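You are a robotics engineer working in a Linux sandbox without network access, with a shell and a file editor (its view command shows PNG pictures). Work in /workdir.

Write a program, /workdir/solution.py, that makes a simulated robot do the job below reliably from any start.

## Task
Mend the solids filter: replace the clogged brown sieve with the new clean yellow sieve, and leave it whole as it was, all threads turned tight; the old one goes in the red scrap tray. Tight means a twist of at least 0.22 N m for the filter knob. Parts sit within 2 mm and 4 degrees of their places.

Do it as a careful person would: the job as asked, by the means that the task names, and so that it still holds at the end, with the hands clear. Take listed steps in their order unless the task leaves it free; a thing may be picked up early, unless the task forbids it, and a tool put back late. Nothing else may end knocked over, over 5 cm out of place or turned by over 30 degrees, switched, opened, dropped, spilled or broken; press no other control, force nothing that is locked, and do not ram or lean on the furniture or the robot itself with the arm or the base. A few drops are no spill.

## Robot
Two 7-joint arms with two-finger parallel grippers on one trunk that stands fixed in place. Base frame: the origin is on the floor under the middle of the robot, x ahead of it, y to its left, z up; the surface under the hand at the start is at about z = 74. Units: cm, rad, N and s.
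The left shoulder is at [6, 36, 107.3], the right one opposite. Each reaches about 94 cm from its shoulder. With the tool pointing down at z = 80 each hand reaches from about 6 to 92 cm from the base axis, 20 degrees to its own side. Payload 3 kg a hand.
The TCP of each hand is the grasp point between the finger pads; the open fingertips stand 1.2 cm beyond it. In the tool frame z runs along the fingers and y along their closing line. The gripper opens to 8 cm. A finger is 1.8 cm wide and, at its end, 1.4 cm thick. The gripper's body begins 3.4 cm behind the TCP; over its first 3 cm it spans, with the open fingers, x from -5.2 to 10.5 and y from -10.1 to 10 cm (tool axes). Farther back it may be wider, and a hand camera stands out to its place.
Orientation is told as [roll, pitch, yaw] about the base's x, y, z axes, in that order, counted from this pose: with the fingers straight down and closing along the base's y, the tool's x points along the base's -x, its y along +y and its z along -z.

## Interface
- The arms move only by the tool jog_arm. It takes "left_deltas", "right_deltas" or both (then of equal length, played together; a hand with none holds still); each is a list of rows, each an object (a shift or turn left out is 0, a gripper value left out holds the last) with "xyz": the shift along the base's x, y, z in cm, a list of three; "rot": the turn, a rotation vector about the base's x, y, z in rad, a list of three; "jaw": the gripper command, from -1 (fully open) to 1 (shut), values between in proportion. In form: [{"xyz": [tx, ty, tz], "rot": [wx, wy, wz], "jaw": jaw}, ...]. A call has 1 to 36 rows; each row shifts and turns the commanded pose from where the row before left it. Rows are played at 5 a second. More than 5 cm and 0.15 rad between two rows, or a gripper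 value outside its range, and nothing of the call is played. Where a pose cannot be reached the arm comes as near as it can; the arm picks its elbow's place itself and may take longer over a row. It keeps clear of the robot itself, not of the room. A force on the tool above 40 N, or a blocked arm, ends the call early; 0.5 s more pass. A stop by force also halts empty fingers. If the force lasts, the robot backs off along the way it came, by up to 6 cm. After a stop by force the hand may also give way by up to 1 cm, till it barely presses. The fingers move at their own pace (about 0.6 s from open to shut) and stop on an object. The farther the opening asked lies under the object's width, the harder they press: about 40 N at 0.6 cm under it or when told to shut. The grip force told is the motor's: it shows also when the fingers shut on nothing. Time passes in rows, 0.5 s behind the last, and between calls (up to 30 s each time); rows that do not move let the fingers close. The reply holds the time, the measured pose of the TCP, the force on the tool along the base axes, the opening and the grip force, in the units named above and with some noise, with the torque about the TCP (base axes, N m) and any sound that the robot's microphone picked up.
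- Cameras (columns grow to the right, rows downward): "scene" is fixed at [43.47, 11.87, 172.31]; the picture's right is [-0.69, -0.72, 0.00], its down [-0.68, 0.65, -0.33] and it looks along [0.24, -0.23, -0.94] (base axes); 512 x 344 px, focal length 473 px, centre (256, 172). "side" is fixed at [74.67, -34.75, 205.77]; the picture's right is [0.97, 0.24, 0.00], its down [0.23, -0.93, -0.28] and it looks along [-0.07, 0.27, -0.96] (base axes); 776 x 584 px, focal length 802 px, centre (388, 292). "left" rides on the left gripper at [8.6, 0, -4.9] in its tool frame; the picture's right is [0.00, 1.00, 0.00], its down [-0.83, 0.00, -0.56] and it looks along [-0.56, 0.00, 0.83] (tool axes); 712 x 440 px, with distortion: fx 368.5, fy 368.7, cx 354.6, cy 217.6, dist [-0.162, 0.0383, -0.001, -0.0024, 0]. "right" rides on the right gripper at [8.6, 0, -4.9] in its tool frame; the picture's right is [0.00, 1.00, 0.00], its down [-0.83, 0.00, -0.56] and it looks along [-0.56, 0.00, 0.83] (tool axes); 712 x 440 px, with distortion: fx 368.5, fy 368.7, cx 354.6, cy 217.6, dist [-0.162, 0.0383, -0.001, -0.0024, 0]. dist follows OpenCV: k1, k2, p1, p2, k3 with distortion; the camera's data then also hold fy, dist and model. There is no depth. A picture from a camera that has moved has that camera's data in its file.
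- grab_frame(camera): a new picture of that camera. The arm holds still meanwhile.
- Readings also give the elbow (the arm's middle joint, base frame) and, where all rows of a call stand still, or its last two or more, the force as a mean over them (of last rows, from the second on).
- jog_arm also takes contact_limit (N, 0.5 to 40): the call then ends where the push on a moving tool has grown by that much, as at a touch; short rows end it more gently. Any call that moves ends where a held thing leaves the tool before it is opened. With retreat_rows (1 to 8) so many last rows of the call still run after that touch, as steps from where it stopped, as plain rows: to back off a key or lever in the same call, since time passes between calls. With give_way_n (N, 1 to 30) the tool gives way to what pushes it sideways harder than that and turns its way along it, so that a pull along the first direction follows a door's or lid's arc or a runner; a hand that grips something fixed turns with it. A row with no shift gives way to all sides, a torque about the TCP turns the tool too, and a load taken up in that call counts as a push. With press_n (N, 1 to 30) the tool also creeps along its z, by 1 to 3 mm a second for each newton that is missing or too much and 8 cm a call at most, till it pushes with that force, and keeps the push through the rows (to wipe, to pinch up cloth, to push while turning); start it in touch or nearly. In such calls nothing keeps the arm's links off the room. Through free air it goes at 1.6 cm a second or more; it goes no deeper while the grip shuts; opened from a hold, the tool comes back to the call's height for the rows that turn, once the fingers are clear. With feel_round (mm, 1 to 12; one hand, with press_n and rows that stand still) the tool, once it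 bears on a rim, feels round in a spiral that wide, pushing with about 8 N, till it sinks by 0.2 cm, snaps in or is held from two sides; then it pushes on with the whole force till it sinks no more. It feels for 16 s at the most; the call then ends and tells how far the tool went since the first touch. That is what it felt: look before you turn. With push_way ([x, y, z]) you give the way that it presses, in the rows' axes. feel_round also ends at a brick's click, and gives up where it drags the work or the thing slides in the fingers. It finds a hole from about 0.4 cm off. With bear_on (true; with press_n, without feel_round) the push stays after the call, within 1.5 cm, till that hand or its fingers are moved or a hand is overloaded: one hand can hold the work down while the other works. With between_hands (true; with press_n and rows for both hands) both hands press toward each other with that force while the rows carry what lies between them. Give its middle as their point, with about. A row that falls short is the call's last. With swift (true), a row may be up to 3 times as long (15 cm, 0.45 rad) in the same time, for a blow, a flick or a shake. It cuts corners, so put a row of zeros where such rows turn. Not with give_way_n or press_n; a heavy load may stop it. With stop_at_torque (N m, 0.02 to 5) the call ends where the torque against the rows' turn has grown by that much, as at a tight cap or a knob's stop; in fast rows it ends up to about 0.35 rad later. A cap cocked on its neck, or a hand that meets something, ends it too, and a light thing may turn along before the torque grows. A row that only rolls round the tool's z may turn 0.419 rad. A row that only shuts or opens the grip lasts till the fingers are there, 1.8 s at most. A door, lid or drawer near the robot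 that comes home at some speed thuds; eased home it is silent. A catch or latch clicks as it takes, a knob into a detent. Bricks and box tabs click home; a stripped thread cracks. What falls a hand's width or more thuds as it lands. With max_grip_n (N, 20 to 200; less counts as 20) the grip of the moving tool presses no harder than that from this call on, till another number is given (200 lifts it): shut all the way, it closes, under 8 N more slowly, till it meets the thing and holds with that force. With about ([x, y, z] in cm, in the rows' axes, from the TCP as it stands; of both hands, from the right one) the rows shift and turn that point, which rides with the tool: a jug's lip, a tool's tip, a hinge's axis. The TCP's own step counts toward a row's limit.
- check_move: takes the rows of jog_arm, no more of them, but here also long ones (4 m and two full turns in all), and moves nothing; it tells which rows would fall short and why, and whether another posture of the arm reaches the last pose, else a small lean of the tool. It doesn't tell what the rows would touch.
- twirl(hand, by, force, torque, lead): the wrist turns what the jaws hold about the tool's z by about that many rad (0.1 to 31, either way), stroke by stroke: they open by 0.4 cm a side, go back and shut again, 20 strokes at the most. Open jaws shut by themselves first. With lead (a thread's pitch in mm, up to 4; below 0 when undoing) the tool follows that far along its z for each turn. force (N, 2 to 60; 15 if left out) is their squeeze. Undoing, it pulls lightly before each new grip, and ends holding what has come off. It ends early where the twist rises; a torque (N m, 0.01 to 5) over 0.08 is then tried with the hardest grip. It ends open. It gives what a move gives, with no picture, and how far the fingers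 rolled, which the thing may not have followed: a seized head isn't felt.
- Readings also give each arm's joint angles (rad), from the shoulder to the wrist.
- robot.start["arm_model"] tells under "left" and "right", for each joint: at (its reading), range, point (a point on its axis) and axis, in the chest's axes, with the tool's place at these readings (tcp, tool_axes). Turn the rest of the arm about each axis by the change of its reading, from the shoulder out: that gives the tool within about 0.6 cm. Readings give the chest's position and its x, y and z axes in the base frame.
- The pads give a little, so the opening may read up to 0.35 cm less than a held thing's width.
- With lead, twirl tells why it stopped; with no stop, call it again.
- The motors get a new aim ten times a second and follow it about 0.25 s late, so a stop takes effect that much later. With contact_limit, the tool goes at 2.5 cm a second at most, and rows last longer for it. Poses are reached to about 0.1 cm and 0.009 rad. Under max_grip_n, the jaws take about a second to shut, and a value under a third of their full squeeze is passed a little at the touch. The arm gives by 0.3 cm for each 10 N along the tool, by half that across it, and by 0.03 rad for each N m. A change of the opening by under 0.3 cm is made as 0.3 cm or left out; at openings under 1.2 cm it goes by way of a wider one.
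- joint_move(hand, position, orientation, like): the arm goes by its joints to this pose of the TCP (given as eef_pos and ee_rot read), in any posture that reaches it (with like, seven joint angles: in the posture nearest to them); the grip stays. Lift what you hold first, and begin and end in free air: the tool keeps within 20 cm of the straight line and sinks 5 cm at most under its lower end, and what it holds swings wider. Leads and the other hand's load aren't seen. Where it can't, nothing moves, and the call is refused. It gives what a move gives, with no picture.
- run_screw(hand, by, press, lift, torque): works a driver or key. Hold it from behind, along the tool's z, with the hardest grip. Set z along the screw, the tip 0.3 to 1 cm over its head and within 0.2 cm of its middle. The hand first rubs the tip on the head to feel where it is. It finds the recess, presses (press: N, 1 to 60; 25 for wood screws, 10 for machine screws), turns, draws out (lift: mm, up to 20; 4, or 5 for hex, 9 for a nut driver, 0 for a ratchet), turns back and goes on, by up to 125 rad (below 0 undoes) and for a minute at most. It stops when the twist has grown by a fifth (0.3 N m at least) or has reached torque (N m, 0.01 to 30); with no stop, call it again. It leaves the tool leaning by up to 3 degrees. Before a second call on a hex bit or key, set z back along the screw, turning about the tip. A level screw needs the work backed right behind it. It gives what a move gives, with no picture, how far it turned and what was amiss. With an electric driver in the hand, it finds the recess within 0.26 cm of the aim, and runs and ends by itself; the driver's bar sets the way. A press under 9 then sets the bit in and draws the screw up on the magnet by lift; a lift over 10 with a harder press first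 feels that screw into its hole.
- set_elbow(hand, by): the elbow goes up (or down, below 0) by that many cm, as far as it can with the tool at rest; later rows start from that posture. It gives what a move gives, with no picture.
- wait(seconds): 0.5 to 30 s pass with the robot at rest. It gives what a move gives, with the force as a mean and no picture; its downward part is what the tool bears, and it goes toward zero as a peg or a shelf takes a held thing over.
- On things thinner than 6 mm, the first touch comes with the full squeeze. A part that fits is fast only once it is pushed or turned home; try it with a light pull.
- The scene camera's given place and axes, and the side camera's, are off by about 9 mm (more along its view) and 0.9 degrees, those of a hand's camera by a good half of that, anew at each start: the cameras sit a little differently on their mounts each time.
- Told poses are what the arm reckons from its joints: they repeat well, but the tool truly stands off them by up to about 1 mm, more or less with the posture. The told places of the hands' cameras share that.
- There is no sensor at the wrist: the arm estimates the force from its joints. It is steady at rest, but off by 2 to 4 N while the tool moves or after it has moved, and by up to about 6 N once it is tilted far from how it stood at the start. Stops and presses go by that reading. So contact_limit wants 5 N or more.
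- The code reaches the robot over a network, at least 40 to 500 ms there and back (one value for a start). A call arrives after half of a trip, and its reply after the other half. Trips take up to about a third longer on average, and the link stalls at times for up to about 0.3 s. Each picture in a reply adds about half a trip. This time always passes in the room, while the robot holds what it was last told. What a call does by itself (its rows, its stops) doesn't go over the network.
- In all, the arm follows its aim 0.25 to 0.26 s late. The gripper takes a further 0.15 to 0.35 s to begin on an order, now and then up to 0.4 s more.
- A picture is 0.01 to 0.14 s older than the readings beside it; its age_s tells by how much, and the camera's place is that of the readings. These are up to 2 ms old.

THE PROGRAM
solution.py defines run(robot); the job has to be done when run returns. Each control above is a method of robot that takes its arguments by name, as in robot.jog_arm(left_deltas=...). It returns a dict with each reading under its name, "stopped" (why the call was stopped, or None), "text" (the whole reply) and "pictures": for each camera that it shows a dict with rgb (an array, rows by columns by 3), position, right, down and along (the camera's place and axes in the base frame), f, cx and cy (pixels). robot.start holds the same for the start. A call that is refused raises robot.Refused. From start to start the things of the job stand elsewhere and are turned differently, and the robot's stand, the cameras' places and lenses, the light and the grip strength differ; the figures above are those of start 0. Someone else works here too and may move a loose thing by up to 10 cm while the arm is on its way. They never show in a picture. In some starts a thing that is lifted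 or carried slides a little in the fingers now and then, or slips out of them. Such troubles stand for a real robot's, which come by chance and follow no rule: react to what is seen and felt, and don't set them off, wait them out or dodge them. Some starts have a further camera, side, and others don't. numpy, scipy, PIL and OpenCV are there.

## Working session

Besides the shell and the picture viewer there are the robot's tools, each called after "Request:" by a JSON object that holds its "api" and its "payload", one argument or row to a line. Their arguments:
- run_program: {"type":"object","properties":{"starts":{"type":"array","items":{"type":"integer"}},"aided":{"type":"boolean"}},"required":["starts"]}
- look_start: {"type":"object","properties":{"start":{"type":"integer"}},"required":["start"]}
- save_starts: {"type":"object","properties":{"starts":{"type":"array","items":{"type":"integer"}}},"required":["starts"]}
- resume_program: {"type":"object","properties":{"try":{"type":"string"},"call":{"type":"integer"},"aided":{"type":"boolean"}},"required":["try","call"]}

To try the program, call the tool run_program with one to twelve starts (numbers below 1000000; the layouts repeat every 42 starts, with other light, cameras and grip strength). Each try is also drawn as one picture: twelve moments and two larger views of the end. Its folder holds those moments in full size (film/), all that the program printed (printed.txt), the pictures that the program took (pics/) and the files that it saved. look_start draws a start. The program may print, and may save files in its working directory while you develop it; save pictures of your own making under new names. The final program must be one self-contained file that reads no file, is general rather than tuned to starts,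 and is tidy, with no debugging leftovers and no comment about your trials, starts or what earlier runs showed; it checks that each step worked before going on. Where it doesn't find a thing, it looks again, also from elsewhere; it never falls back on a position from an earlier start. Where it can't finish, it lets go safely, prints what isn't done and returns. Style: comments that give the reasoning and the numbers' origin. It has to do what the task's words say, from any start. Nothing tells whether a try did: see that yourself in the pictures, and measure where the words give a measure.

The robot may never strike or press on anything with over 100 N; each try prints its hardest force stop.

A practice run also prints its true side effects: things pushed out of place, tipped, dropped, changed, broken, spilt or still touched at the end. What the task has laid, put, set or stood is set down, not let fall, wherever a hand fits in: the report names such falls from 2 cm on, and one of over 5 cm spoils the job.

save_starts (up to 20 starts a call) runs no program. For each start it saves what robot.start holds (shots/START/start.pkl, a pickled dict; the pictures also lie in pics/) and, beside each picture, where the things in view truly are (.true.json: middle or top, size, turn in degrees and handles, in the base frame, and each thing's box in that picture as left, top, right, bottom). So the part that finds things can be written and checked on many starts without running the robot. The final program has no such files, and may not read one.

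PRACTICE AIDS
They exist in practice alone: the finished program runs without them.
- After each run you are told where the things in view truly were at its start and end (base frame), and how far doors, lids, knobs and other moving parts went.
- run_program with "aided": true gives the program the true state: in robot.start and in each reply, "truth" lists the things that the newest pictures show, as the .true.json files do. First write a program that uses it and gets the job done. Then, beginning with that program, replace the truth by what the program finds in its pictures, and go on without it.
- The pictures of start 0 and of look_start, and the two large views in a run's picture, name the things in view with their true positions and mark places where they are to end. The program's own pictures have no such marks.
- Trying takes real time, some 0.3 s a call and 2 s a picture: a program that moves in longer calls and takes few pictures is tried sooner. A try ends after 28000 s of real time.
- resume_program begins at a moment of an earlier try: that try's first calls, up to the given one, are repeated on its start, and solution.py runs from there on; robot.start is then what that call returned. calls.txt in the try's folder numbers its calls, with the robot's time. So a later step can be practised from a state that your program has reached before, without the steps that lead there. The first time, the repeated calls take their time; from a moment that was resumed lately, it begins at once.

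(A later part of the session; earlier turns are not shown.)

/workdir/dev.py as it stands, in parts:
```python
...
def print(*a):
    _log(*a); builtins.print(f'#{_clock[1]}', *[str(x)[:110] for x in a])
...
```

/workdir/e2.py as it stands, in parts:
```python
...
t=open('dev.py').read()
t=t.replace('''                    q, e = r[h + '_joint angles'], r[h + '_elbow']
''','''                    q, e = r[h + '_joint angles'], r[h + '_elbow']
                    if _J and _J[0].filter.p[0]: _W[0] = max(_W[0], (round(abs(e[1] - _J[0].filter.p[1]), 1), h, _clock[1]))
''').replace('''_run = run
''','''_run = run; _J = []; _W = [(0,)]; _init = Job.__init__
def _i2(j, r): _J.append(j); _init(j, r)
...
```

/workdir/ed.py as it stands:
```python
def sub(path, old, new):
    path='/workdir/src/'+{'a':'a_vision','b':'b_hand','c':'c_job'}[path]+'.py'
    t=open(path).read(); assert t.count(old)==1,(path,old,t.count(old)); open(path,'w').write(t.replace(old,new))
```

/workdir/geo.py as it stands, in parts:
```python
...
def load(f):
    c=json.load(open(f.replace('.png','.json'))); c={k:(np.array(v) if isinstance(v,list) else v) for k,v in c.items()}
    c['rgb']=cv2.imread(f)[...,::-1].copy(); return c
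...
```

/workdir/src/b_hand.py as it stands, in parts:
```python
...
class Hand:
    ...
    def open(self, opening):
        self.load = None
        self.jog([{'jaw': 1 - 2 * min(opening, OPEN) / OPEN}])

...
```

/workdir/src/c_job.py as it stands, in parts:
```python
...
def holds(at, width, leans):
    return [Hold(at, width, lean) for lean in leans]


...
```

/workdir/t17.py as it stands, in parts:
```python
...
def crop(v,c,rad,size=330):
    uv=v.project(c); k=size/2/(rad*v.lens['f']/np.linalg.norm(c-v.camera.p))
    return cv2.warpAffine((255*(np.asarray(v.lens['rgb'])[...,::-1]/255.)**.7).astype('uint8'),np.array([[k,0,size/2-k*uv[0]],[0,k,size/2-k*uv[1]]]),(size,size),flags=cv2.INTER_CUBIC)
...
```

```bash
cd /workdir && grep -h -B2 "close_on knob" runs/0{2,3}*/log.txt | grep -E "feel|shut" | sed -E 's/.*(feel|shut).*at \[([^]]*)\].*F\[([^]]*)\].*w(.*)/\1 \2 F \3 w \4/' | head -70
```

```text
feel 46.17, 0.35, 75.2 F -0.9, -1.6, -2.4 w 6.16
shut 46.18, 0.33, 75.2 F -0.9, -1.8, -2.3 w 3.74
feel 46.4, 0.4, 75.29 F -1.1, 1.6, -0.8 w 6.16
shut 46.4, 0.4, 75.28 F -1.1, 1.7, -0.8 w 3.87
feel 56.09, 3.49, 75.28 F -0.7, -1.0, 0.6 w 6.15
shut 56.04, 3.43, 75.29 F -1.2, -1.0, 0.7 w 3.9
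feel 51.07, -6.54, 75.26 F -1.0, -0.1, 0.1 w 6.15
shut 51.04, -6.58, 75.21 F -1.5, 0.6, 0.3 w 3.65
feel 56.15, -1.43, 75.34 F -0.2, -0.7, 1.6 w 6.16
shut 56.15, -1.43, 75.35 F -0.1, -0.6, 1.5 w 3.74
feel 56.08, -1.48, 75.37 F -0.3, -1.8, -0.6 w 6.35
shut 56.1, -1.49, 75.37 F -0.3, -1.8, -0.6 w 3.65
feel 51.16, -11.56, 75.34 F -0.1, 0.0, 0.3 w 6.24
shut 51.16, -11.57, 75.37 F -0.2, 1.0, 0.0 w 3.78
feel 56.23, -11.43, 75.27 F 1.4, -0.3, -0.7 w 6.17
shut 56.23, -11.43, 75.28 F 1.3, -0.3, -0.6 w 3.79
feel 56.19, -6.41, 75.35 F -0.8, -0.1, 0.7 w 6.15
shut 56.22, -6.43, 75.36 F -0.5, -0.1, 0.2 w 3.65
feel 56.3, 3.41, 75.26 F -0.7, -0.5, 0.9 w 6.14
shut 56.27, 3.39, 75.25 F 0.6, -0.1, -0.6 w 3.65
feel 41.12, 3.4, 75.3 F -1.2, -1.2, -1.1 w 6.15
shut 41.19, 3.38, 75.32 F -1.5, -1.2, -0.9 w 3.67
feel 62.34, -2.83, 76.23 F -3.3, 0.9, -0.3 w 6.19
shut 62.36, -2.85, 76.23 F -2.5, 1.7, 2.2 w 3.86
feel 49.33, -3.34, 75.21 F -0.9, 2.0, 2.7 w 6.15
shut 49.32, -3.3, 75.23 F 0.0, 1.8, 1.8 w 3.93
feel 46.55, -8.21, 75.28 F -0.4, 0.3, 1.4 w 6.35
shut 46.53, -8.18, 75.3 F -0.1, 0.4, 1.1 w 3.66
feel 45.29, 1.37, 75.28 F -1.1, -1.5, 1.5 w 6.1
shut 45.3, 1.37, 75.28 F -0.9, -1.5, 1.3 w 3.66
feel 57.22, -1.47, 76.29 F -0.9, 0.4, 0.1 w 6.37
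shut 57.23, -1.47, 76.28 F -1.0, 0.2, 0.3 w 3.66
feel 66.64, -6.96, 76.33 F -0.3, 0.2, 1.9 w 6.19
shut 66.65, -6.97, 76.33 F -0.3, -0.1, 2.5 w 3.92
feel 65.46, -8.44, 76.36 F -0.4, 0.8, 1.0 w 6.09
shut 65.42, -8.44, 76.35 F -0.1, 0.8, 0.2 w 3.74
feel 51.53, 9.91, 76.34 F -0.1, -1.5, -1.0 w 6.15
shut 51.52, 9.91, 76.33 F -0.1, -1.5, -1.0 w 3.64
feel 50.17, 5.14, 76.3 F 0.7, -0.2, 0.6 w 6.15
shut 50.17, 5.17, 76.3 F 1.2, -0.1, -0.3 w 3.64
feel 52.99, -3.23, 76.32 F 0.6, 0.1, 0.2 w 6.15
shut 52.99, -3.22, 76.33 F 0.8, 0.0, -0.3 w 3.88
feel 41.37, -1.46, 75.28 F -1.8, 0.6, 2.0 w 6.16
shut 41.38, -1.47, 75.26 F -1.7, 0.5, 2.0 w 3.74
feel 46.24, 3.44, 75.23 F -1.3, 0.6, 1.5 w 6.35
shut 46.3, 3.4, 75.24 F -0.2, 0.4, -0.9 w 3.81
feel 45.89, -1.03, 75.26 F -2.2, -0.3, 1.3 w 6.16
shut 45.9, -1.06, 75.27 F -0.5, 0.1, 3.2 w 3.66
feel 56.12, -6.43, 75.28 F -1.0, -1.1, 2.7 w 6.16
shut 56.11, -6.44, 75.28 F -0.9, -1.1, 2.8 w 3.89
feel 46.19, 3.49, 75.25 F -0.2, 0.5, -0.6 w 6.17
shut 46.19, 3.49, 75.25 F -0.3, 0.5, -0.5 w 3.65
feel 46.14, -6.45, 75.32 F 0.5, 1.6, 1.5 w 6.16
shut 46.14, -6.45, 75.32 F 0.6, 1.7, 1.4 w 3.67
feel 56.15, -6.68, 75.33 F 1.1, -0.8, 0.5 w 6.19
shut 56.18, -6.68, 75.32 F 1.1, -0.9, 0.4 w 3.77
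feel 51.25, 3.34, 75.3 F -1.4, 0.5, 1.6 w 6.16
shut 51.27, 3.33, 75.3 F 0.0, 0.3, 1.7 w 3.9
feel 51.33, -6.46, 75.21 F 0.5, -0.8, -0.6 w 6.16
shut 51.32, -6.46, 75.2 F 0.5, -0.8, -0.8 w 3.94
feel 51.18, -6.51, 75.35 F -0.6, -1.1, 0.8 w 6.19
shut 51.14, -6.54, 75.34 F -0.8, -1.2, 0.3 w 3.78
feel 56.19, 3.67, 75.28 F 1.6, -1.8, 1.5 w 6.16
shut 56.2, 3.67, 75.3 F 1.9, -2.2, 0.7 w 3.88
feel 46.27, -1.53, 75.25 F -0.3, 0.5, 2.0 w 6.12
shut 46.27, -1.53, 75.25 F -0.4, 0.4, 1.4 w 3.65
shut 41.21, 3.44, 75.24 F 0.3, 2.7, -0.7 w 3.88
feel 56.2, -6.49, 75.24 F 3.2, -0.7, 0.6 w 6.19
shut 56.2, -6.5, 75.23 F 3.2, -0.8, 0.7 w 3.87
feel 56.57, 0.14, 75.23 F -0.8, -1.1, -0.2 w 6.21
```

```bash
cd /workdir && python3 - <<'EOF'
from ed import sub
sub('c','''KNOB_HOLDS = (holds((0, 0, 1.3), 3.8, [0])''','''KNOB_HOLDS = (holds((0, 0, 1.5), 3.8, [0])''')
sub('c','''seat=11.2, grip=1.3,''','''seat=11.2, grip=1.5,''')
sub('c','''# grip:  the TCP's height above the part's foot; width: the opening on it
''','''# grip:  the TCP's height above the part's foot, at which the fingertips (1.2 cm
#        lower) stay off what is beneath them; width: the opening on it
''')
EOF
grep -h "POSTURE" runs/033_start3/log.txt runs/033_start22/log.txt | cut -c1-220 | head; awk '{n=$2; sub("#","",n); if (n+0>=270 && n+0<=296) print}' runs/033_start3/log.txt | cut -c1-220;  awk '{n=$2; sub("#","",n); if (n+0>=570) print}' runs/033_start22/log.txt | cut -c1-220; grep -h "real s" runs/02[4-9]*/printed.txt runs/030*/printed.txt | sed 's/.*elbow//' | sort -r | head
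```

```text
 367.0 #270  > scrap
 374.0 #276       TRUE clogged brown sieve [75.7, -35.1, 81.9] 10.0 0
 374.0 #276   see_past_load -> view276 grasp [-2.579 -0.004  4.328] part <[ 75.66 -35.09  79.56] y0.982 t0.003> up [ 0.002 -0.001] s[0.71, 0.71, 0.69]
 374.0 #276    search view276 scrap tray [ 75.71 -35.07  74.95] 4 0.40 -> <[ 75.59 -35.02  75.07] y-0.001 t0.000> s1.00 
 374.0 #276   find_in view276 scrap tray [ 75.71 -35.07  74.95] 4 -> <[ 75.61 -35.04  74.97] y-0.000 t0.000> 
 378.3 #278    feel [-0.   -0.   -3.77] 0.40 7 -> False | at [75.5, -34.84, 80.81] [0.002, 0.578, 2.119] F[0.5, 1.5, -1.8] T[-0.33, -0.08, 0.06] w1.99
 380.0 #279    feel [-0.   -0.   -0.81] 0.12 5 -> True | at [75.55, -34.86, 80.49] [0.002, 0.578, 2.119] F[0.4, 0.9, 0.3] T[-0.15, -0.15, 0.1] w1.99
 382.3 #281   stand_down [ 75.61 -35.04  75.37] [[ 0.43 -0.86  0.28] [-0.72 -0.52 -0.47] [ 0.55  0.   -0.84]] -> True 
 382.3 #281   > locate brown sieve 0.58
 384.9 #284    swing_to <[ 71.46 -28.19  94.25] y2.115 t2.562> -> True | at [71.52, -28.19, 94.29] [0.002, 0.58, 2.119] F[1.2, 4.1, 0.0] T[-0.34, -0.2, -0.18] w3.7
 387.6 #287       TRUE clogged brown sieve [75.6, -35.0, 77.8] 10.0 0
 387.6 #287     search view287 brown sieve [ 75.61 -35.04  73.95] 12.80 0.40 -> <[ 75.74 -35.24  73.77] y0.000 t0.000> s0.46 
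 387.6 #287     search view287 brown sieve [ 75.61 -35.04  74.95] 12.80 0.40 -> <[ 75.61 -35.01  75.49] y0.000 t0.000> s0.85 
 387.6 #287    find_in view287 brown sieve [ 75.61 -35.04  75.37] 12.80 -> <[ 75.64 -35.04  75.37] y0.000 t0.000> 
 387.6 #287  > take_loose yellow sieve
 387.6 #287   > retire
 393.3 #289    swing_to <[ 30.98 -30.58 110.31] y0.000 t3.142> -> True | at [31.0, -30.6, 110.31] [-0.003, -0.002, 0.003] F[1.8, 0.2, -0.3] T[0.04, 0.1, -0.13] w7.97
 394.1 #290   PRACTICE: wrong hand left takes yellow sieve
 394.1 #290   > locate yellow sieve 0.58
 398.2 #292    swing_to <[68.03  0.14 94.25] y-2.529 t2.562> -> True | at [68.03, 0.11, 94.29] [-0.002, 0.579, -2.531] F[-1.0, -0.2, 0.9] T[0.04, -0.03, -0.15] w3.62
 400.9 #295     search view295 yellow sieve [74.59  4.75 73.95] 12.80 0.40 -> <[74.28  4.96 74.97] y0.000 t0.000> s0.99 
 400.9 #295    find_in view295 yellow sieve [74.59  4.75 74.96] 12.80 -> <[74.28  4.96 74.96] y0.000 t0.000> 
 400.9 #296   unreachable left <[74.26  5.16 80.11] y1.675 t2.562> 1.6748254746989706 left hand would fall short: row 21, 22 (row 21: joint 2, 7 at its end (1 is at the shoulder); short by 0.5 cm and 0.087 rad; another p
1031.0 #571    swing_to <[ 73.13 -11.62  94.27] y0.000 t3.142> -> True | at [73.12, -11.6, 94.25] [0.002, 0.0, 0.002] F[-0.3, -0.3, -1.2] T[-0.01, -0.1, 0.04] w5.56
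1033.7 #574       TRUE clean yellow sieve [73.1, -11.5, 79.8] 153.0 0
1033.7 #574       TRUE blue baffle [73.1, -11.5, 83.1] -90.0 0
1033.7 #574       TRUE clear filter lid [73.1, -11.5, 84.5] -91.0 0
1033.7 #574       TRUE filter knob [73.1, -11.5, 87.0] 46.0 0
1033.7 #574       TRUE solids filter bowl [73.1, -11.5, 81.2] -91.0 0
1033.7 #574    search view574 filter with its knob anywhere on the rod [ 73.13 -11.62  74.97] 0.80 0.02 -> <[ 73.11 -11.58  74.97] y0.000 t0.000> s0.82 
1033.7 #574    search view574 knob [ 73.11 -11.58  86.17] 0.30 0.30 -> <[ 73.12 -11.57  86.12] y0.012 t0.000> s0.91 
1033.7 #574    search view574 knob [ 73.11 -11.58  86.57] 0.30 0.30 -> <[ 73.12 -11.57  86.12] y0.012 t0.000> s0.91 
1033.7 #574    search view574 knob [ 73.11 -11.58  86.97] 0.30 0.30 -> <[ 72.88 -11.62  86.95] y0.276 t0.000> s0.14 
1033.7 #574    search view574 knob [ 73.11 -11.58  87.37] 0.30 0.30 -> <[ 72.94 -11.51  87.55] y0.006 t0.000> s0.25 
1033.7 #574   seated view574 knob -> <[ 73.12 -11.57  86.12] y0.012 t0.000> 
1033.7 #574  > leave
1033.7 #574   > back_off
1035.7 #575    feel [0.   0.   0.85] 0.50 20 -> False | at [73.1, -11.61, 94.2] [0.002, 0.0, 0.0] F[-1.2, -0.1, -2.4] T[0.02, -0.1, 0.05] w7.98
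1035.7 #575   > retire
1039.3 #576    swing_to <[ 31.01 -30.59 110.29] y0.000 t3.142> -> True | at [31.0, -30.58, 110.29] [0.002, 0.0, 0.0] F[-0.5, 0.6, -1.0] T[-0.11, -0.08, 0.19] w7.98
1040.2 #577  The filter is mended.
1040.2 #577  real s 1563 sim s 1040.2 elbow (np.float64(52.1), 'left', 577)
#698 real s 1873 sim s 1369.7
#678 real s 1655 sim s 1220.4
#657 real s 1655 sim s 1170.5
#611 real s 1361 sim s 1060.8
#594 real s 1728 sim s 1290.7
#559 real s 1421 sim s 993.1
#554 real s 1783 sim s 1150.6
#535 real s 1380 sim s 953.8
#519 real s 1343 sim s 877.8
#507 real s 1340 sim s 978.0
```

```bash
cd /workdir && cat src/a_vision.py src/b_hand.py src/c_job.py > solution.py && python3 -m py_compile solution.py && awk 'length>100' solution.py; wc -l solution.py; (python3 -m pyflakes solution.py 2>/dev/null || true); rm -rf src_v6 && cp -r src src_v6 && cp solution.py solution_v6.py; grep -n -i -E "trial|debug|practice|start [0-9]|truth|open\(|pickle" solution.py
```

```text
1677 solution.py
776:    def open(self, opening):
1344:            empty.open(empty.opening + 1.4)
1380:        hand.open(hand.opening + 0.9)
1409:        hand.open(part.width + 1.5)
1508:        hand.open(part.width + (0.75 if part.lean else 1.5))
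1548:            hand.open(KNOB.width + 1.4)
1613:                hand.open(max(hand.opening, self.part.width) + 0.75)
```

Request:
{"api": "run_program", "payload": {
  "starts": [1012,1013,1014,1015,1016,1017,1018,1019,1020,1021,1022,1023]
}}

```text
start 1012: the program ran to its end; ended at 800 s after 371 calls; force stops 0; side effects: none; picture: runs/034_start1012/film.png
truly, at the start (base frame, cm): clean yellow sieve middle [85.0, 27.1, 77.4], turned -125.0 degrees; blue baffle middle [78.1, 3.5, 83.1], turned -90.0 degrees; clear filter lid middle [78.1, 3.5, 84.5], turned -90.0 degrees; filter knob middle [78.1, 3.5, 87.0], turned -90.0 degrees; clogged brown sieve middle [78.1, 3.5, 79.8], turned -90.0 degrees; filter scrap top [75.6, -20.0, 75.4], turned -90.0 degrees; red scrap tray middle [75.6, -20.0, 76.5], turned -90.0 degrees
truly, at the end (base frame, cm): clean yellow sieve middle [78.1, 3.5, 79.8], turned -145.0 degrees; blue baffle middle [78.1, 3.5, 83.1], turned -91.0 degrees; clear filter lid middle [78.2, 3.5, 84.5], turned -91.0 degrees; filter knob middle [78.1, 3.5, 87.0], turned -135.0 degrees; clogged brown sieve middle [75.7, -20.1, 77.8], turned -118.0 degrees; filter scrap top [75.6, -20.0, 75.4], turned -90.0 degrees
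The filter is mended.

start 1013: the program ran to its end; ended at 704 s after 408 calls; force stops 0; side effects: none; picture: runs/034_start1013/film.png
truly, at the start (base frame, cm): clean yellow sieve middle [70.0, 23.2, 77.4], turned 69.0 degrees; blue baffle middle [73.1, 3.5, 83.1], turned -90.0 degrees; clear filter lid middle [73.1, 3.5, 84.5], turned -90.0 degrees; filter knob middle [73.1, 3.5, 87.0], turned -90.0 degrees; clogged brown sieve middle [73.1, 3.5, 79.8], turned -90.0 degrees; filter scrap top [70.6, -20.0, 75.4], turned -90.0 degrees; red scrap tray middle [70.6, -20.0, 76.5], turned -90.0 degrees; solids filter bowl middle [73.1, 3.5, 81.2], turned -90.0 degrees; work board middle [76.1, 3.5, 74.8], turned -90.0 degrees
truly, at the end (base frame, cm): clean yellow sieve middle [73.1, 3.5, 79.8], turned -136.0 degrees; blue baffle middle [73.1, 3.5, 83.1], turned -91.0 degrees; clear filter lid middle [73.1, 3.5, 84.5], turned -91.0 degrees; filter knob middle [73.1, 3.5, 87.0], turned 113.0 degrees; clogged brown sieve middle [70.7, -20.1, 77.8], turned -107.0 degrees; filter scrap top [70.6, -20.0, 75.4], turned -90.0 degrees
The filter is mended.

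start 1014: the program ran to its end; ended at 695 s after 403 calls; force stops 0; side effects: none; picture: runs/034_start1014/film.png
truly, at the start (base frame, cm): clean yellow sieve middle [52.8, 19.6, 77.4], turned 125.0 degrees; blue baffle middle [63.1, 3.5, 83.1], turned -90.0 degrees; clear filter lid middle [63.1, 3.5, 84.5], turned -90.0 degrees; filter knob middle [63.1, 3.5, 87.0], turned -90.0 degrees; clogged brown sieve middle [63.1, 3.5, 79.8], turned -90.0 degrees; filter scrap top [60.6, -20.0, 75.4], turned -90.0 degrees; red scrap tray middle [60.6, -20.0, 76.5], turned -90.0 degrees; solids filter bowl middle [63.1, 3.5, 81.2], turned -90.0 degrees; work board middle [66.1, 3.5, 74.8], turned -90.0 degrees
truly, at the end (base frame, cm): clean yellow sieve middle [63.2, 3.5, 79.8], turned 84.0 degrees; blue baffle middle [63.1, 3.5, 83.1], turned -87.0 degrees; clear filter lid middle [63.1, 3.5, 84.5], turned -90.0 degrees; filter knob middle [63.1, 3.5, 87.0], turned 43.0 degrees; clogged brown sieve middle [60.7, -20.0, 77.8], turned -125.0 degrees; filter scrap top [60.6, -20.0, 75.4], turned -90.0 degrees
The filter is mended.

start 1015: the program ran to its end; ended at 702 s after 362 calls; force stops 0; side effects: none; picture: runs/034_start1015/film.png
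truly, at the start (base frame, cm): clean yellow sieve middle [66.8, 15.9, 77.4], turned 82.0 degrees; blue baffle middle [78.1, -6.5, 83.1], turned -90.0 degrees; clear filter lid middle [78.1, -6.5, 84.5], turned -90.0 degrees; filter knob middle [78.1, -6.5, 87.0], turned -90.0 degrees; clogged brown sieve middle [78.1, -6.5, 79.8], turned -90.0 degrees; filter scrap top [75.6, -30.0, 75.4], turned -90.0 degrees; red scrap tray middle [75.6, -30.0, 76.5], turned -90.0 degrees; solids filter bowl middle [78.1, -6.5, 81.2], turned -90.0 degrees
truly, at the end (base frame, cm): clean yellow sieve middle [78.2, -6.5, 79.8], turned 63.0 degrees; blue baffle middle [78.1, -6.5, 83.1], turned -90.0 degrees; clear filter lid middle [78.2, -6.5, 84.5], turned -91.0 degrees; filter knob middle [78.1, -6.5, 87.0], turned 90.0 degrees; clogged brown sieve middle [75.7, -30.0, 77.8], turned -107.0 degrees; filter scrap top [75.6, -30.0, 75.4], turned -90.0 degrees
The filter is mended.

start 1016: the program ran to its end; ended at 568 s after 533 calls; force stops 0; side effects: none; picture: runs/034_start1016/film.png
truly, at the start (base frame, cm): clean yellow sieve middle [83.3, 27.5, 77.4], turned -71.0 degrees; blue baffle middle [78.1, 3.5, 83.1], turned -90.0 degrees; clear filter lid middle [78.1, 3.5, 84.5], turned -90.0 degrees; filter knob middle [78.1, 3.5, 87.0], turned -90.0 degrees; clogged brown sieve middle [78.1, 3.5, 79.8], turned -90.0 degrees; filter scrap top [75.6, -20.0, 75.4], turned -90.0 degrees; red scrap tray middle [75.6, -20.0, 76.5], turned -90.0 degrees; solids filter bowl middle [78.1, 3.5, 81.2], turned -90.0 degrees; work board middle [81.1, 3.5, 74.8], turned -90.0 degrees
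truly, at the end (base frame, cm): clean yellow sieve middle [83.3, 27.5, 77.4], turned -71.0 degrees; blue baffle middle [78.0, 3.5, 83.6], turned -106.0 degrees; clear filter lid middle [56.7, -8.6, 75.6], turned -89.0 degrees; filter knob middle [56.7, 3.5, 74.8], turned 159.0 degrees; clogged brown sieve middle [78.0, 3.4, 80.3], turned -96.0 degrees; filter scrap top [75.6, -20.0, 75.4], turned -90.0 degrees
Setback: the baffle has slipped out of the fingers.
Setback: the filter is no longer made out.
Setback: the filter is no longer made out.
Setback: the filter is no longer made out.
Setback: the filter is no longer made out.
Setback: the filter is no longer made out.
Setback: the filter is no longer made out.
Setback: the filter is no longer made out.
Setback: the filter is no longer made out.
Setback: the filter is no longer made out.
Setback: the filter is no longer made out.
Setback: the filter is no longer made out.
Setback: the filter is no longer made out.
Setback: the filter is no longer made out.
Setback: the filter is no longer made out.
Setback: the filter is no longer made out.
Setback: the filter is no longer made out.
Setback: the filter is no longer made out.
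Setback: the filter is no longer made out.
Setback: the filter is no longer made out.
Not done: the brown sieve is not in the tray; the yellow sieve is not fitted; the baffle is not fitted; the lid is not fitted; the knob is not fitted; the knob is not tight.

start 1017: the program ran to its end; ended at 799 s after 406 calls; force stops 0; side effects: none; picture: runs/034_start1017/film.png
truly, at the start (base frame, cm): clean yellow sieve middle [57.8, 18.9, 77.4], turned 155.0 degrees; blue baffle middle [68.1, 3.5, 83.1], turned -90.0 degrees; clear filter lid middle [68.1, 3.5, 84.5], turned -90.0 degrees; filter knob middle [68.1, 3.5, 87.0], turned -90.0 degrees; clogged brown sieve middle [68.1, 3.5, 79.8], turned -90.0 degrees; filter scrap top [65.6, -20.0, 75.4], turned -90.0 degrees; red scrap tray middle [65.6, -20.0, 76.5], turned -90.0 degrees; solids filter bowl middle [68.1, 3.5, 81.2], turned -90.0 degrees; work board middle [71.1, 3.5, 74.8], turned -90.0 degrees
truly, at the end (base frame, cm): clean yellow sieve middle [68.1, 3.5, 79.8], turned 130.0 degrees; blue baffle middle [68.1, 3.5, 83.1], turned -91.0 degrees; clear filter lid middle [68.1, 3.5, 84.5], turned -94.0 degrees; filter knob middle [68.1, 3.5, 87.0], turned 135.0 degrees; clogged brown sieve middle [65.7, -20.1, 77.8], turned -111.0 degrees; filter scrap top [65.6, -20.0, 75.4], turned -90.0 degrees
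The filter is mended.

start 1018: the program ran to its end; ended at 747 s after 404 calls; force stops 0; side effects: none; picture: runs/034_start1018/film.png
truly, at the start (base frame, cm): clean yellow sieve middle [79.9, 15.7, 77.4], turned 12.0 degrees; blue baffle middle [78.1, -6.5, 83.1], turned -90.0 degrees; clear filter lid middle [78.1, -6.5, 84.5], turned -90.0 degrees; filter knob middle [78.1, -6.5, 87.0], turned -90.0 degrees; clogged brown sieve middle [78.1, -6.5, 79.8], turned -90.0 degrees; filter scrap top [75.6, -30.0, 75.4], turned -90.0 degrees; red scrap tray middle [75.6, -30.0, 76.5], turned -90.0 degrees; solids filter bowl middle [78.1, -6.5, 81.2], turned -90.0 degrees; work board middle [81.1, -6.5, 74.8], turned -90.0 degrees
truly, at the end (base frame, cm): clean yellow sieve middle [78.1, -6.5, 79.8], turned -12.0 degrees; blue baffle middle [78.1, -6.5, 83.1], turned -91.0 degrees; clear filter lid middle [78.1, -6.5, 84.5], turned -90.0 degrees; filter knob middle [78.1, -6.5, 87.0], turned 2.0 degrees; clogged brown sieve middle [75.6, -30.1, 77.8], turned -113.0 degrees; filter scrap top [75.6, -30.0, 75.4], turned -90.0 degrees
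Setback: the brown sieve has slipped out of the fingers.
The filter is mended.

start 1019: the program ran to its end; ended at 807 s after 387 calls; force stops 0; side effects: none; picture: runs/034_start1019/film.png
truly, at the start (base frame, cm): clean yellow sieve middle [55.7, 6.9, 77.4], turned 103.0 degrees; blue baffle middle [68.1, -6.5, 83.1], turned -90.0 degrees; clear filter lid middle [68.1, -6.5, 84.5], turned -90.0 degrees; filter knob middle [68.1, -6.5, 87.0], turned -90.0 degrees; clogged brown sieve middle [68.1, -6.5, 79.8], turned -90.0 degrees; filter scrap top [65.6, -30.0, 75.4], turned -90.0 degrees; red scrap tray middle [65.6, -30.0, 76.5], turned -90.0 degrees; solids filter bowl middle [68.1, -6.5, 81.2], turned -90.0 degrees
truly, at the end (base frame, cm): clean yellow sieve middle [68.1, -6.5, 79.8], turned 85.0 degrees; blue baffle middle [68.1, -6.5, 83.1], turned -83.0 degrees; clear filter lid middle [68.1, -6.5, 84.5], turned -91.0 degrees; filter knob middle [68.1, -6.5, 87.0], turned -86.0 degrees; clogged brown sieve middle [65.6, -30.0, 77.8], turned -124.0 degrees; filter scrap top [65.6, -30.0, 75.4], turned -90.0 degrees
The filter is mended.

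start 1020: the program ran to its end; ended at 811 s after 451 calls; force stops 0; side effects: none; picture: runs/034_start1020/film.png
truly, at the start (base frame, cm): clean yellow sieve middle [65.1, 18.7, 77.4], turned 99.0 degrees; blue baffle middle [63.1, -6.5, 83.1], turned -90.0 degrees; clear filter lid middle [63.1, -6.5, 84.5], turned -90.0 degrees; filter knob middle [63.1, -6.5, 87.0], turned -90.0 degrees; clogged brown sieve middle [63.1, -6.5, 79.8], turned -90.0 degrees; filter scrap top [60.6, -30.0, 75.4], turned -90.0 degrees; red scrap tray middle [60.6, -30.0, 76.5], turned -90.0 degrees; solids filter bowl middle [63.1, -6.5, 81.2], turned -90.0 degrees; work board middle [66.1, -6.5, 74.8], turned -90.0 degrees
truly, at the end (base frame, cm): clean yellow sieve middle [63.1, -6.6, 79.8], turned 78.0 degrees; blue baffle middle [63.2, -6.6, 83.1], turned -92.0 degrees; clear filter lid middle [63.1, -6.6, 84.5], turned -90.0 degrees; filter knob middle [63.2, -6.5, 87.0], turned -13.0 degrees; clogged brown sieve middle [60.7, -30.0, 77.8], turned -134.0 degrees; filter scrap top [60.6, -30.0, 75.4], turned -90.0 degrees
Setback: the knob has slipped out of the fingers.
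Setback: the brown sieve has slipped out of the fingers.
Setback: the lid has slipped out of the fingers.
The filter is mended.

start 1021: the program ran to its end; ended at 719 s after 384 calls; force stops 0; side effects: none; picture: runs/034_start1021/film.png
truly, at the start (base frame, cm): clean yellow sieve middle [68.9, 29.5, 77.4], turned -17.0 degrees; blue baffle middle [68.1, -1.5, 83.1], turned -90.0 degrees; clear filter lid middle [68.1, -1.5, 84.5], turned -90.0 degrees; filter knob middle [68.1, -1.5, 87.0], turned -90.0 degrees; clogged brown sieve middle [68.1, -1.5, 79.8], turned -90.0 degrees; filter scrap top [65.6, -25.0, 75.4], turned -90.0 degrees; red scrap tray middle [65.6, -25.0, 76.5], turned -90.0 degrees; solids filter bowl middle [68.1, -1.5, 81.2], turned -90.0 degrees; work board middle [71.1, -1.5, 74.8], turned -90.0 degrees
truly, at the end (base frame, cm): clean yellow sieve middle [68.1, -1.5, 79.8], turned -39.0 degrees; blue baffle middle [68.1, -1.5, 83.1], turned -89.0 degrees; clear filter lid middle [68.1, -1.5, 84.5], turned -89.0 degrees; filter knob middle [68.1, -1.5, 87.0], turned -112.0 degrees; clogged brown sieve middle [65.7, -25.0, 77.8], turned -109.0 degrees; filter scrap top [65.6, -25.0, 75.4], turned -90.0 degrees
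The filter is mended.

start 1022: the program ran to its end; ended at 802 s after 389 calls; force stops 0; side effects: none; picture: runs/034_start1022/film.png
truly, at the start (base frame, cm): clean yellow sieve middle [66.9, 19.0, 77.4], turned -11.0 degrees; blue baffle middle [78.1, -1.5, 83.1], turned -90.0 degrees; clear filter lid middle [78.1, -1.5, 84.5], turned -90.0 degrees; filter knob middle [78.1, -1.5, 87.0], turned -90.0 degrees; clogged brown sieve middle [78.1, -1.5, 79.8], turned -90.0 degrees; filter scrap top [75.6, -25.0, 75.4], turned -90.0 degrees; red scrap tray middle [75.6, -25.0, 76.5], turned -90.0 degrees; solids filter bowl middle [78.1, -1.5, 81.2], turned -90.0 degrees; work board middle [81.1, -1.5, 74.8], turned -90.0 degrees
truly, at the end (base frame, cm): clean yellow sieve middle [78.1, -1.5, 79.8], turned -25.0 degrees; blue baffle middle [78.1, -1.6, 83.1], turned -90.0 degrees; clear filter lid middle [78.1, -1.5, 84.5], turned -91.0 degrees; filter knob middle [78.1, -1.5, 87.0], turned 110.0 degrees; clogged brown sieve middle [75.6, -25.0, 77.8], turned -107.0 degrees; filter scrap top [75.6, -25.0, 75.4], turned -90.0 degrees
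Setback: the baffle has slipped out of the fingers.
The filter is mended.

start 1023: the program ran to its end; ended at 800 s after 364 calls; force stops 0; side effects: none; picture: runs/034_start1023/film.png
truly, at the start (base frame, cm): clean yellow sieve middle [72.7, 12.1, 77.4], turned -26.0 degrees; blue baffle middle [78.1, -6.5, 83.1], turned -90.0 degrees; clear filter lid middle [78.1, -6.5, 84.5], turned -90.0 degrees; filter knob middle [78.1, -6.5, 87.0], turned -90.0 degrees; clogged brown sieve middle [78.1, -6.5, 79.8], turned -90.0 degrees; filter scrap top [75.6, -30.0, 75.4], turned -90.0 degrees; red scrap tray middle [75.6, -30.0, 76.5], turned -90.0 degrees; solids filter bowl middle [78.1, -6.5, 81.2], turned -90.0 degrees; work board middle [81.1, -6.5, 74.8], turned -90.0 degrees
truly, at the end (base frame, cm): clean yellow sieve middle [78.2, -6.5, 79.8], turned -60.0 degrees; blue baffle middle [78.1, -6.4, 83.1], turned -90.0 degrees; clear filter lid middle [78.1, -6.5, 84.5], turned -92.0 degrees; filter knob middle [78.1, -6.5, 87.0], turned 75.0 degrees; clogged brown sieve middle [75.7, -30.1, 77.8], turned -107.0 degrees; filter scrap top [75.6, -30.0, 75.4], turned -90.0 degrees
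The filter is mended.
```

View /workdir/runs/034_start1016/film.png

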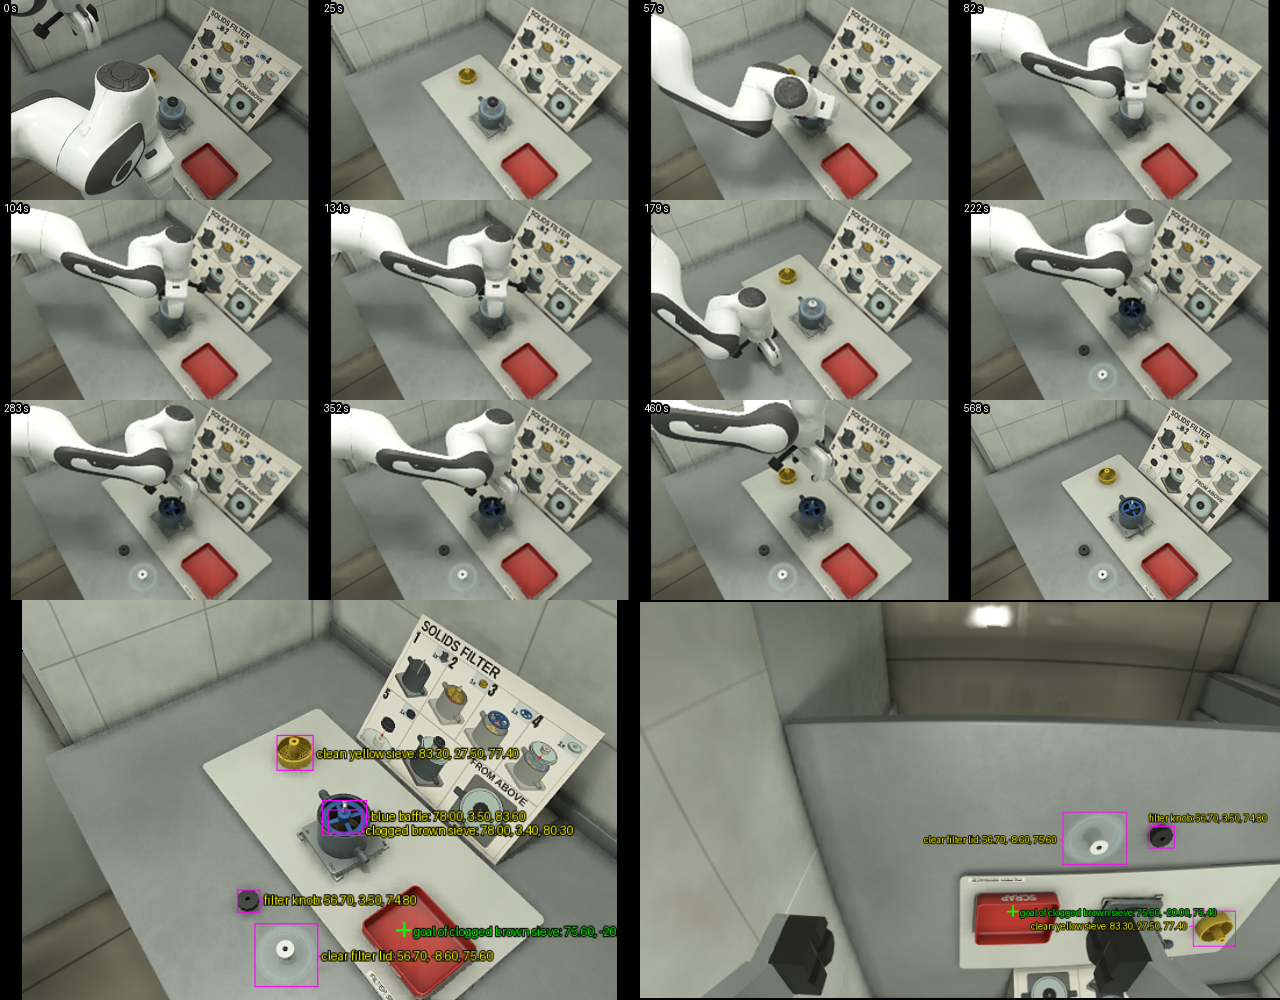

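```bash
cd /workdir && ls runs/034_start1016/pics | grep png | sort -n | head -40 | tr '\n' ' '; echo; sed -n 120,175p runs/034_start1016/calls.txt | tr '\n' ';'; ls runs/034_start1016/film
```

```text
000_left.png 000_right.png 000_scene.png 000_side.png 009_right.png 014_right.png 020_right.png 030_left.png 036_left.png 042_left.png 047_left.png 053_left.png 058_left.png 066_left.png 146_left.png 150_left.png 162_left.png 175_left.png 178_left.png 191_left.png 206_left.png 212_left.png 216_left.png 221_left.png 226_left.png 232_left.png 236_left.png 241_left.png 246_left.png 252_left.png 256_left.png 261_left.png 266_left.png 272_left.png 276_left.png 281_left.png 286_left.png 292_left.png 296_left.png 301_left.png 
120 175.7 s wait;121 175.7 s grab_frame;122 177.6 s jog_arm;123 178.6 s wait;124 178.7 s grab_frame;125 179.8 s jog_arm;126 181.3 s jog_arm;127 183.3 s jog_arm;128 184.4 s jog_arm;129 185.4 s jog_arm;130 185.4 s check_move;131 186.8 s jog_arm;132 189.4 s joint_move;133 190.7 s jog_arm;134 191.8 s wait;135 191.8 s grab_frame;136 193.3 s jog_arm;137 194.3 s jog_arm;138 195.0 s jog_arm;139 197.2 s jog_arm;140 198.6 s jog_arm;141 200.1 s jog_arm;142 202.7 s jog_arm;143 202.9 s check_move;144 204.9 s jog_arm;145 205.7 s jog_arm;146 206.8 s wait;147 206.8 s grab_frame;148 208.6 s jog_arm;149 209.8 s wait;150 209.9 s grab_frame;151 211.0 s jog_arm;152 212.4 s jog_arm;153 214.2 s jog_arm;154 215.2 s jog_arm;155 216.1 s jog_arm;156 216.2 s check_move;157 218.2 s jog_arm;158 221.1 s joint_move;159 222.3 s jog_arm;160 223.4 s wait;161 223.5 s grab_frame;162 225.0 s jog_arm;163 226.2 s jog_arm;164 226.9 s jog_arm;165 229.1 s jog_arm;166 230.4 s jog_arm;167 232.0 s jog_arm;168 233.3 s jog_arm;169 236.7 s jog_arm;170 237.0 s check_move;171 242.8 s jog_arm;172 243.5 s jog_arm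;173 244.6 s wait;174 244.6 s grab_frame;175 244.9 s check_move;00_0s.png
01_25s.png
02_57s.png
03_82s.png
04_104s.png
05_134s.png
06_179s.png
07_222s.png
08_283s.png
09_352s.png
10_460s.png
11_568s.png
```

```bash
cd /workdir && python3 -c "
from PIL import Image
import json
fs=['191_left','206_left','212_left','216_left']
im=Image.new('RGB',(712*2,440*2))
for k,f in enumerate(fs):
    im.paste(Image.open(f'runs/034_start1016/pics/{f}.png').convert('RGB'),((k%2)*712,(k//2)*440))
    print(f,json.load(open(f'runs/034_start1016/pics/{f}.json'))['position'])
im.save('/tmp/m.png')
a=Image.open('runs/034_start1016/film/07_222s.png');b=Image.open('runs/034_start1016/film/11_568s.png');print(a.size,b.size)
c=Image.open('runs/034_start1016/film/06_179s.png')
w,h=b.size
box=(int(w*.42),int(h*.42),int(w*.68),int(h*.76))
im=Image.new('RGB',(1500,600))
for k,x in enumerate((c,a,b)): im.paste(x.crop(box).resize((500,500),Image.LANCZOS),(k*500,0))
im.save('/tmp/m2.png')
"
```

```text
191_left [69.54, 3.39, 98.15]
206_left [75.51, 1.63, 103.82]
212_left [69.53, 3.47, 98.21]
216_left [68.25, 3.49, 105.22]
(640, 400) (640, 400)
```

View /tmp/m.png

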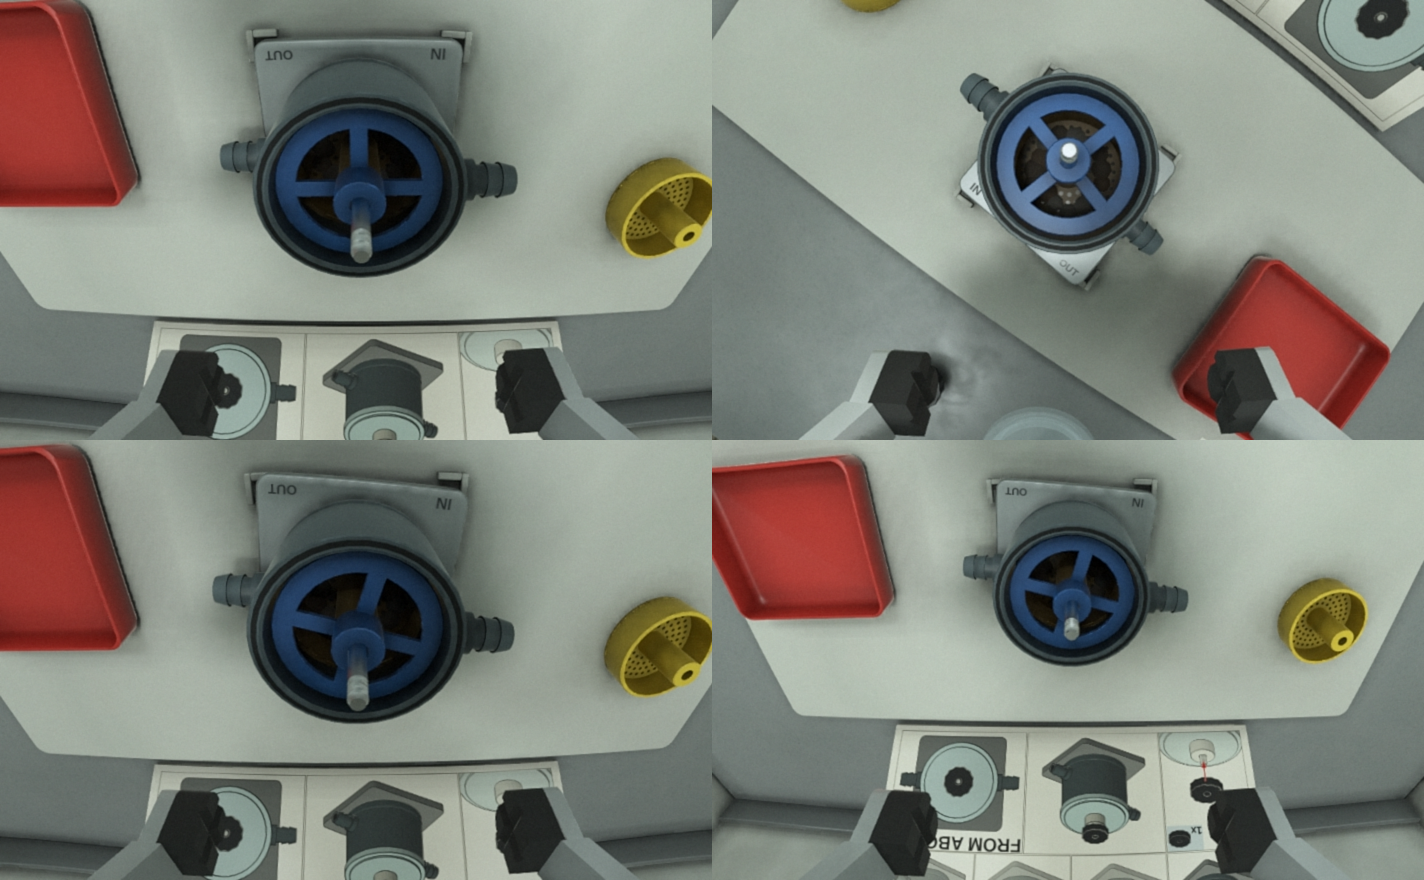

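View /tmp/m2.png

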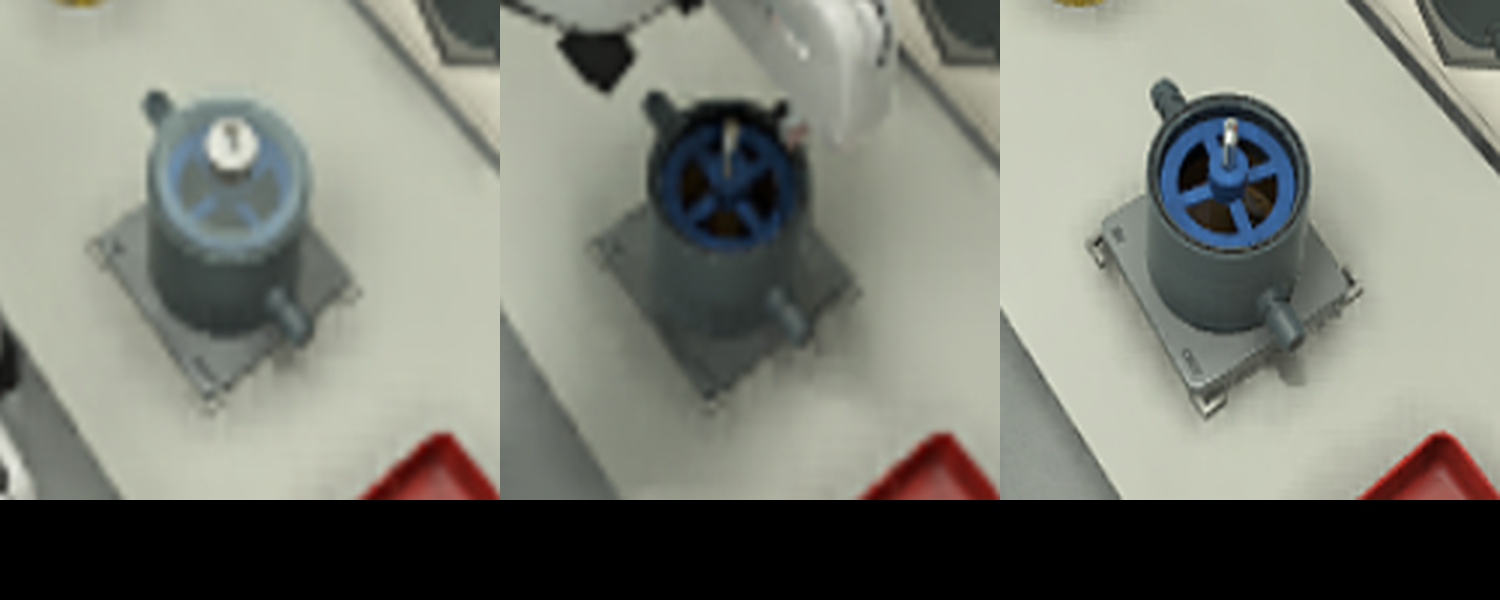

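```bash
cd /workdir && cat > solution.py <<'EOF'
def show(tag, r):
    print(tag, r['clock'], r['left_eef_pos'], r['left_ee_rot'], 'F', r['left_ft_force'], 'T', r['left_wrist_torque'], 'w', r['left_grip_width'], r['left_grasp_force'], r['stopped'],
          [l for l in r['text'].split('\n') if not l.startswith(('clock', 'left_', 'right_', 'chest'))])
def truth(robot):
    r = robot.grab_frame(camera='left')
    print([(t['name'][:14], t.get('centre'), t.get('yaw'), t.get('tilt')) for t in r.get('truth', []) if 'leaf' not in t['name']])
def run(robot):
    show('start', robot.start)
    truth(robot)
    r = robot.jog_arm(left_deltas=[{'xyz': [0, 0, 0.14]}] * 5, contact_limit=12); show('pull', r)
    truth(robot)
    r = robot.jog_arm(left_deltas=[{'xyz': [0, 0, 0.46]}] * 12, contact_limit=20); show('draw', r)
    truth(robot)
    show('wait', robot.wait(seconds=1))
    truth(robot)
EOF
```

```text
(no output)
```

Request:
{"api": "resume_program", "payload": {
  "try": "034_start1016",
  "call": 166,
  "aided": true
}}

```text
start 1016: the program ran to its end; ended at 235 s after 7 calls; force stops 0; side effects: filter pot is still touched; picture: runs/035_start1016/film.png
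truly, at the start (base frame, cm): clean yellow sieve middle [83.3, 27.5, 77.4], turned -71.0 degrees; blue baffle middle [78.1, 3.5, 83.1], turned -90.0 degrees; clear filter lid middle [78.1, 3.5, 84.5], turned -90.0 degrees; filter knob middle [78.1, 3.5, 87.0], turned -90.0 degrees; clogged brown sieve middle [78.1, 3.5, 79.8], turned -90.0 degrees; filter scrap top [75.6, -20.0, 75.4], turned -90.0 degrees; red scrap tray middle [75.6, -20.0, 76.5], turned -90.0 degrees; solids filter bowl middle [78.1, 3.5, 81.2], turned -90.0 degrees; work board middle [81.1, 3.5, 74.8], turned -90.0 degrees
truly, at the end (base frame, cm): clean yellow sieve middle [83.3, 27.5, 77.4], turned -71.0 degrees; blue baffle middle [78.1, 3.5, 83.1], turned -94.0 degrees; clear filter lid middle [56.7, -8.6, 75.6], turned -89.0 degrees; filter knob middle [56.7, 3.5, 74.8], turned 159.0 degrees; clogged brown sieve middle [78.1, 3.5, 79.8], turned -89.0 degrees; filter scrap top [75.6, -20.0, 75.4], turned -90.0 degrees; solids filter bowl middle [78.1, 3.5, 81.2], turned -89.0 degrees; work board middle [81.1, 3.5, 74.8], turned -90.0 degrees; red scrap tray middle [75.6, -20.0, 76.5], turned -90.0 degrees; leaflet middle [108.1, 3.5, 87.3], turned -90.0 degrees
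] F [-0.8, 1.4, 3.6] T [-0.16, -0.09, 0.09] w 2.31 29.2 None ["left joints allow a turn about the tool's z of: [4.189, -1.745]"]
[('clean yellow s', [83.3, 27.5, 77.4], -71.0, 0), ('blue baffle', [78.1, 3.4, 83.1], -89.0, 0), ('clear filter l', [56.7, -8.6, 75.6], -89.0, 0), ('filter knob', [56.7, 3.5, 74.8], 159.0, 0), ('clogged brown ', [78.1, 3.5, 79.8], -89.0, 0), ('filter scrap', None, -90.0, None), ('solids filter ', [78.1, 3.5, 81.2], -89.0, 0), ('work board', [81.1, 3.5, 74.8], -90.0, 0), ('red scrap tray', [75.6, -20.0, 76.5], -90.0, 0)]
pull 232.1 [78.14, 3.45, 85.04] [0.003, 0.0, -0.002] F [-0.6, 1.9, 1.1] T [-0.21, -0.09, 0.0] w 2.31 28.6 None ["left joints allow a turn about the tool's z of: [4.189, -1.745]"]
[('clean yellow s', [83.3, 27.5, 77.4], -71.0, 0), ('blue baffle', [78.1, 3.4, 83.8], -89.0, 0), ('clear filter l', [56.7, -8.6, 75.6], -89.0, 0), ('filter knob', [56.7, 3.5, 74.8], 159.0, 0), ('clogged brown ', [78.1, 3.5, 79.8], -89.0, 0), ('filter scrap', None, -90.0, None), ('solids filter ', [78.1, 3.5, 81.2], -89.0, 0), ('work board', [81.1, 3.5, 74.8], -90.0, 0), ('red scrap tray', [75.6, -20.0, 76.5], -90.0, 0)]
draw 233.6 [78.14, 3.44, 87.29] [0.003, 0.0, -0.002] F [0.7, 1.0, 0.2] T [-0.09, -0.02, -0.03] w 1.47 0.2 stopped in row 5 (left hand): the held thing left the tool; the commanded pose is now the measured one ["left joints allow a turn about the tool's z of: [4.189, -1.745]", 'stopped in row 5 (left hand): the held thing left the tool; the commanded pose is now the measured one']
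[('clean yellow s', [83.3, 27.5, 77.4], -71.0, 0), ('blue baffle', [78.1, 3.5, 83.1], -94.0, 0), ('clear filter l', [56.7, -8.6, 75.6], -89.0, 0), ('filter knob', [56.7, 3.5, 74.8], 159.0, 0), ('clogged brown ', [78.1, 3.5, 79.8], -89.0, 0), ('filter scrap', None, -90.0, None), ('solids filter ', [78.1, 3.5, 81.2], -89.0, 0), ('work board', [81.1, 3.5, 74.8], -90.0, 0), ('red scrap tray', [75.6, -20.0, 76.5], -90.0, 0)]
wait 235.2 [78.12, 3.48, 87.3] [0.003, 0.0, -0.002] F [0.8, 0.6, 0.0] T [-0.04, 0.01, -0.01] w 0.77 27.8 None []
[('clean yellow s', [83.3, 27.5, 77.4], -71.0, 0), ('blue baffle', [78.1, 3.5, 83.1], -94.0, 0), ('clear filter l', [56.7, -8.6, 75.6], -89.0, 0), ('filter knob', [56.7, 3.5, 74.8], 159.0, 0), ('clogged brown ', [78.1, 3.5, 79.8], -89.0, 0), ('filter scrap', None, -90.0, None), ('solids filter ', [78.1, 3.5, 81.2], -89.0, 0), ('work board', [81.1, 3.5, 74.8], -90.0, 0), ('red scrap tray', [75.6, -20.0, 76.5], -90.0, 0)]
```

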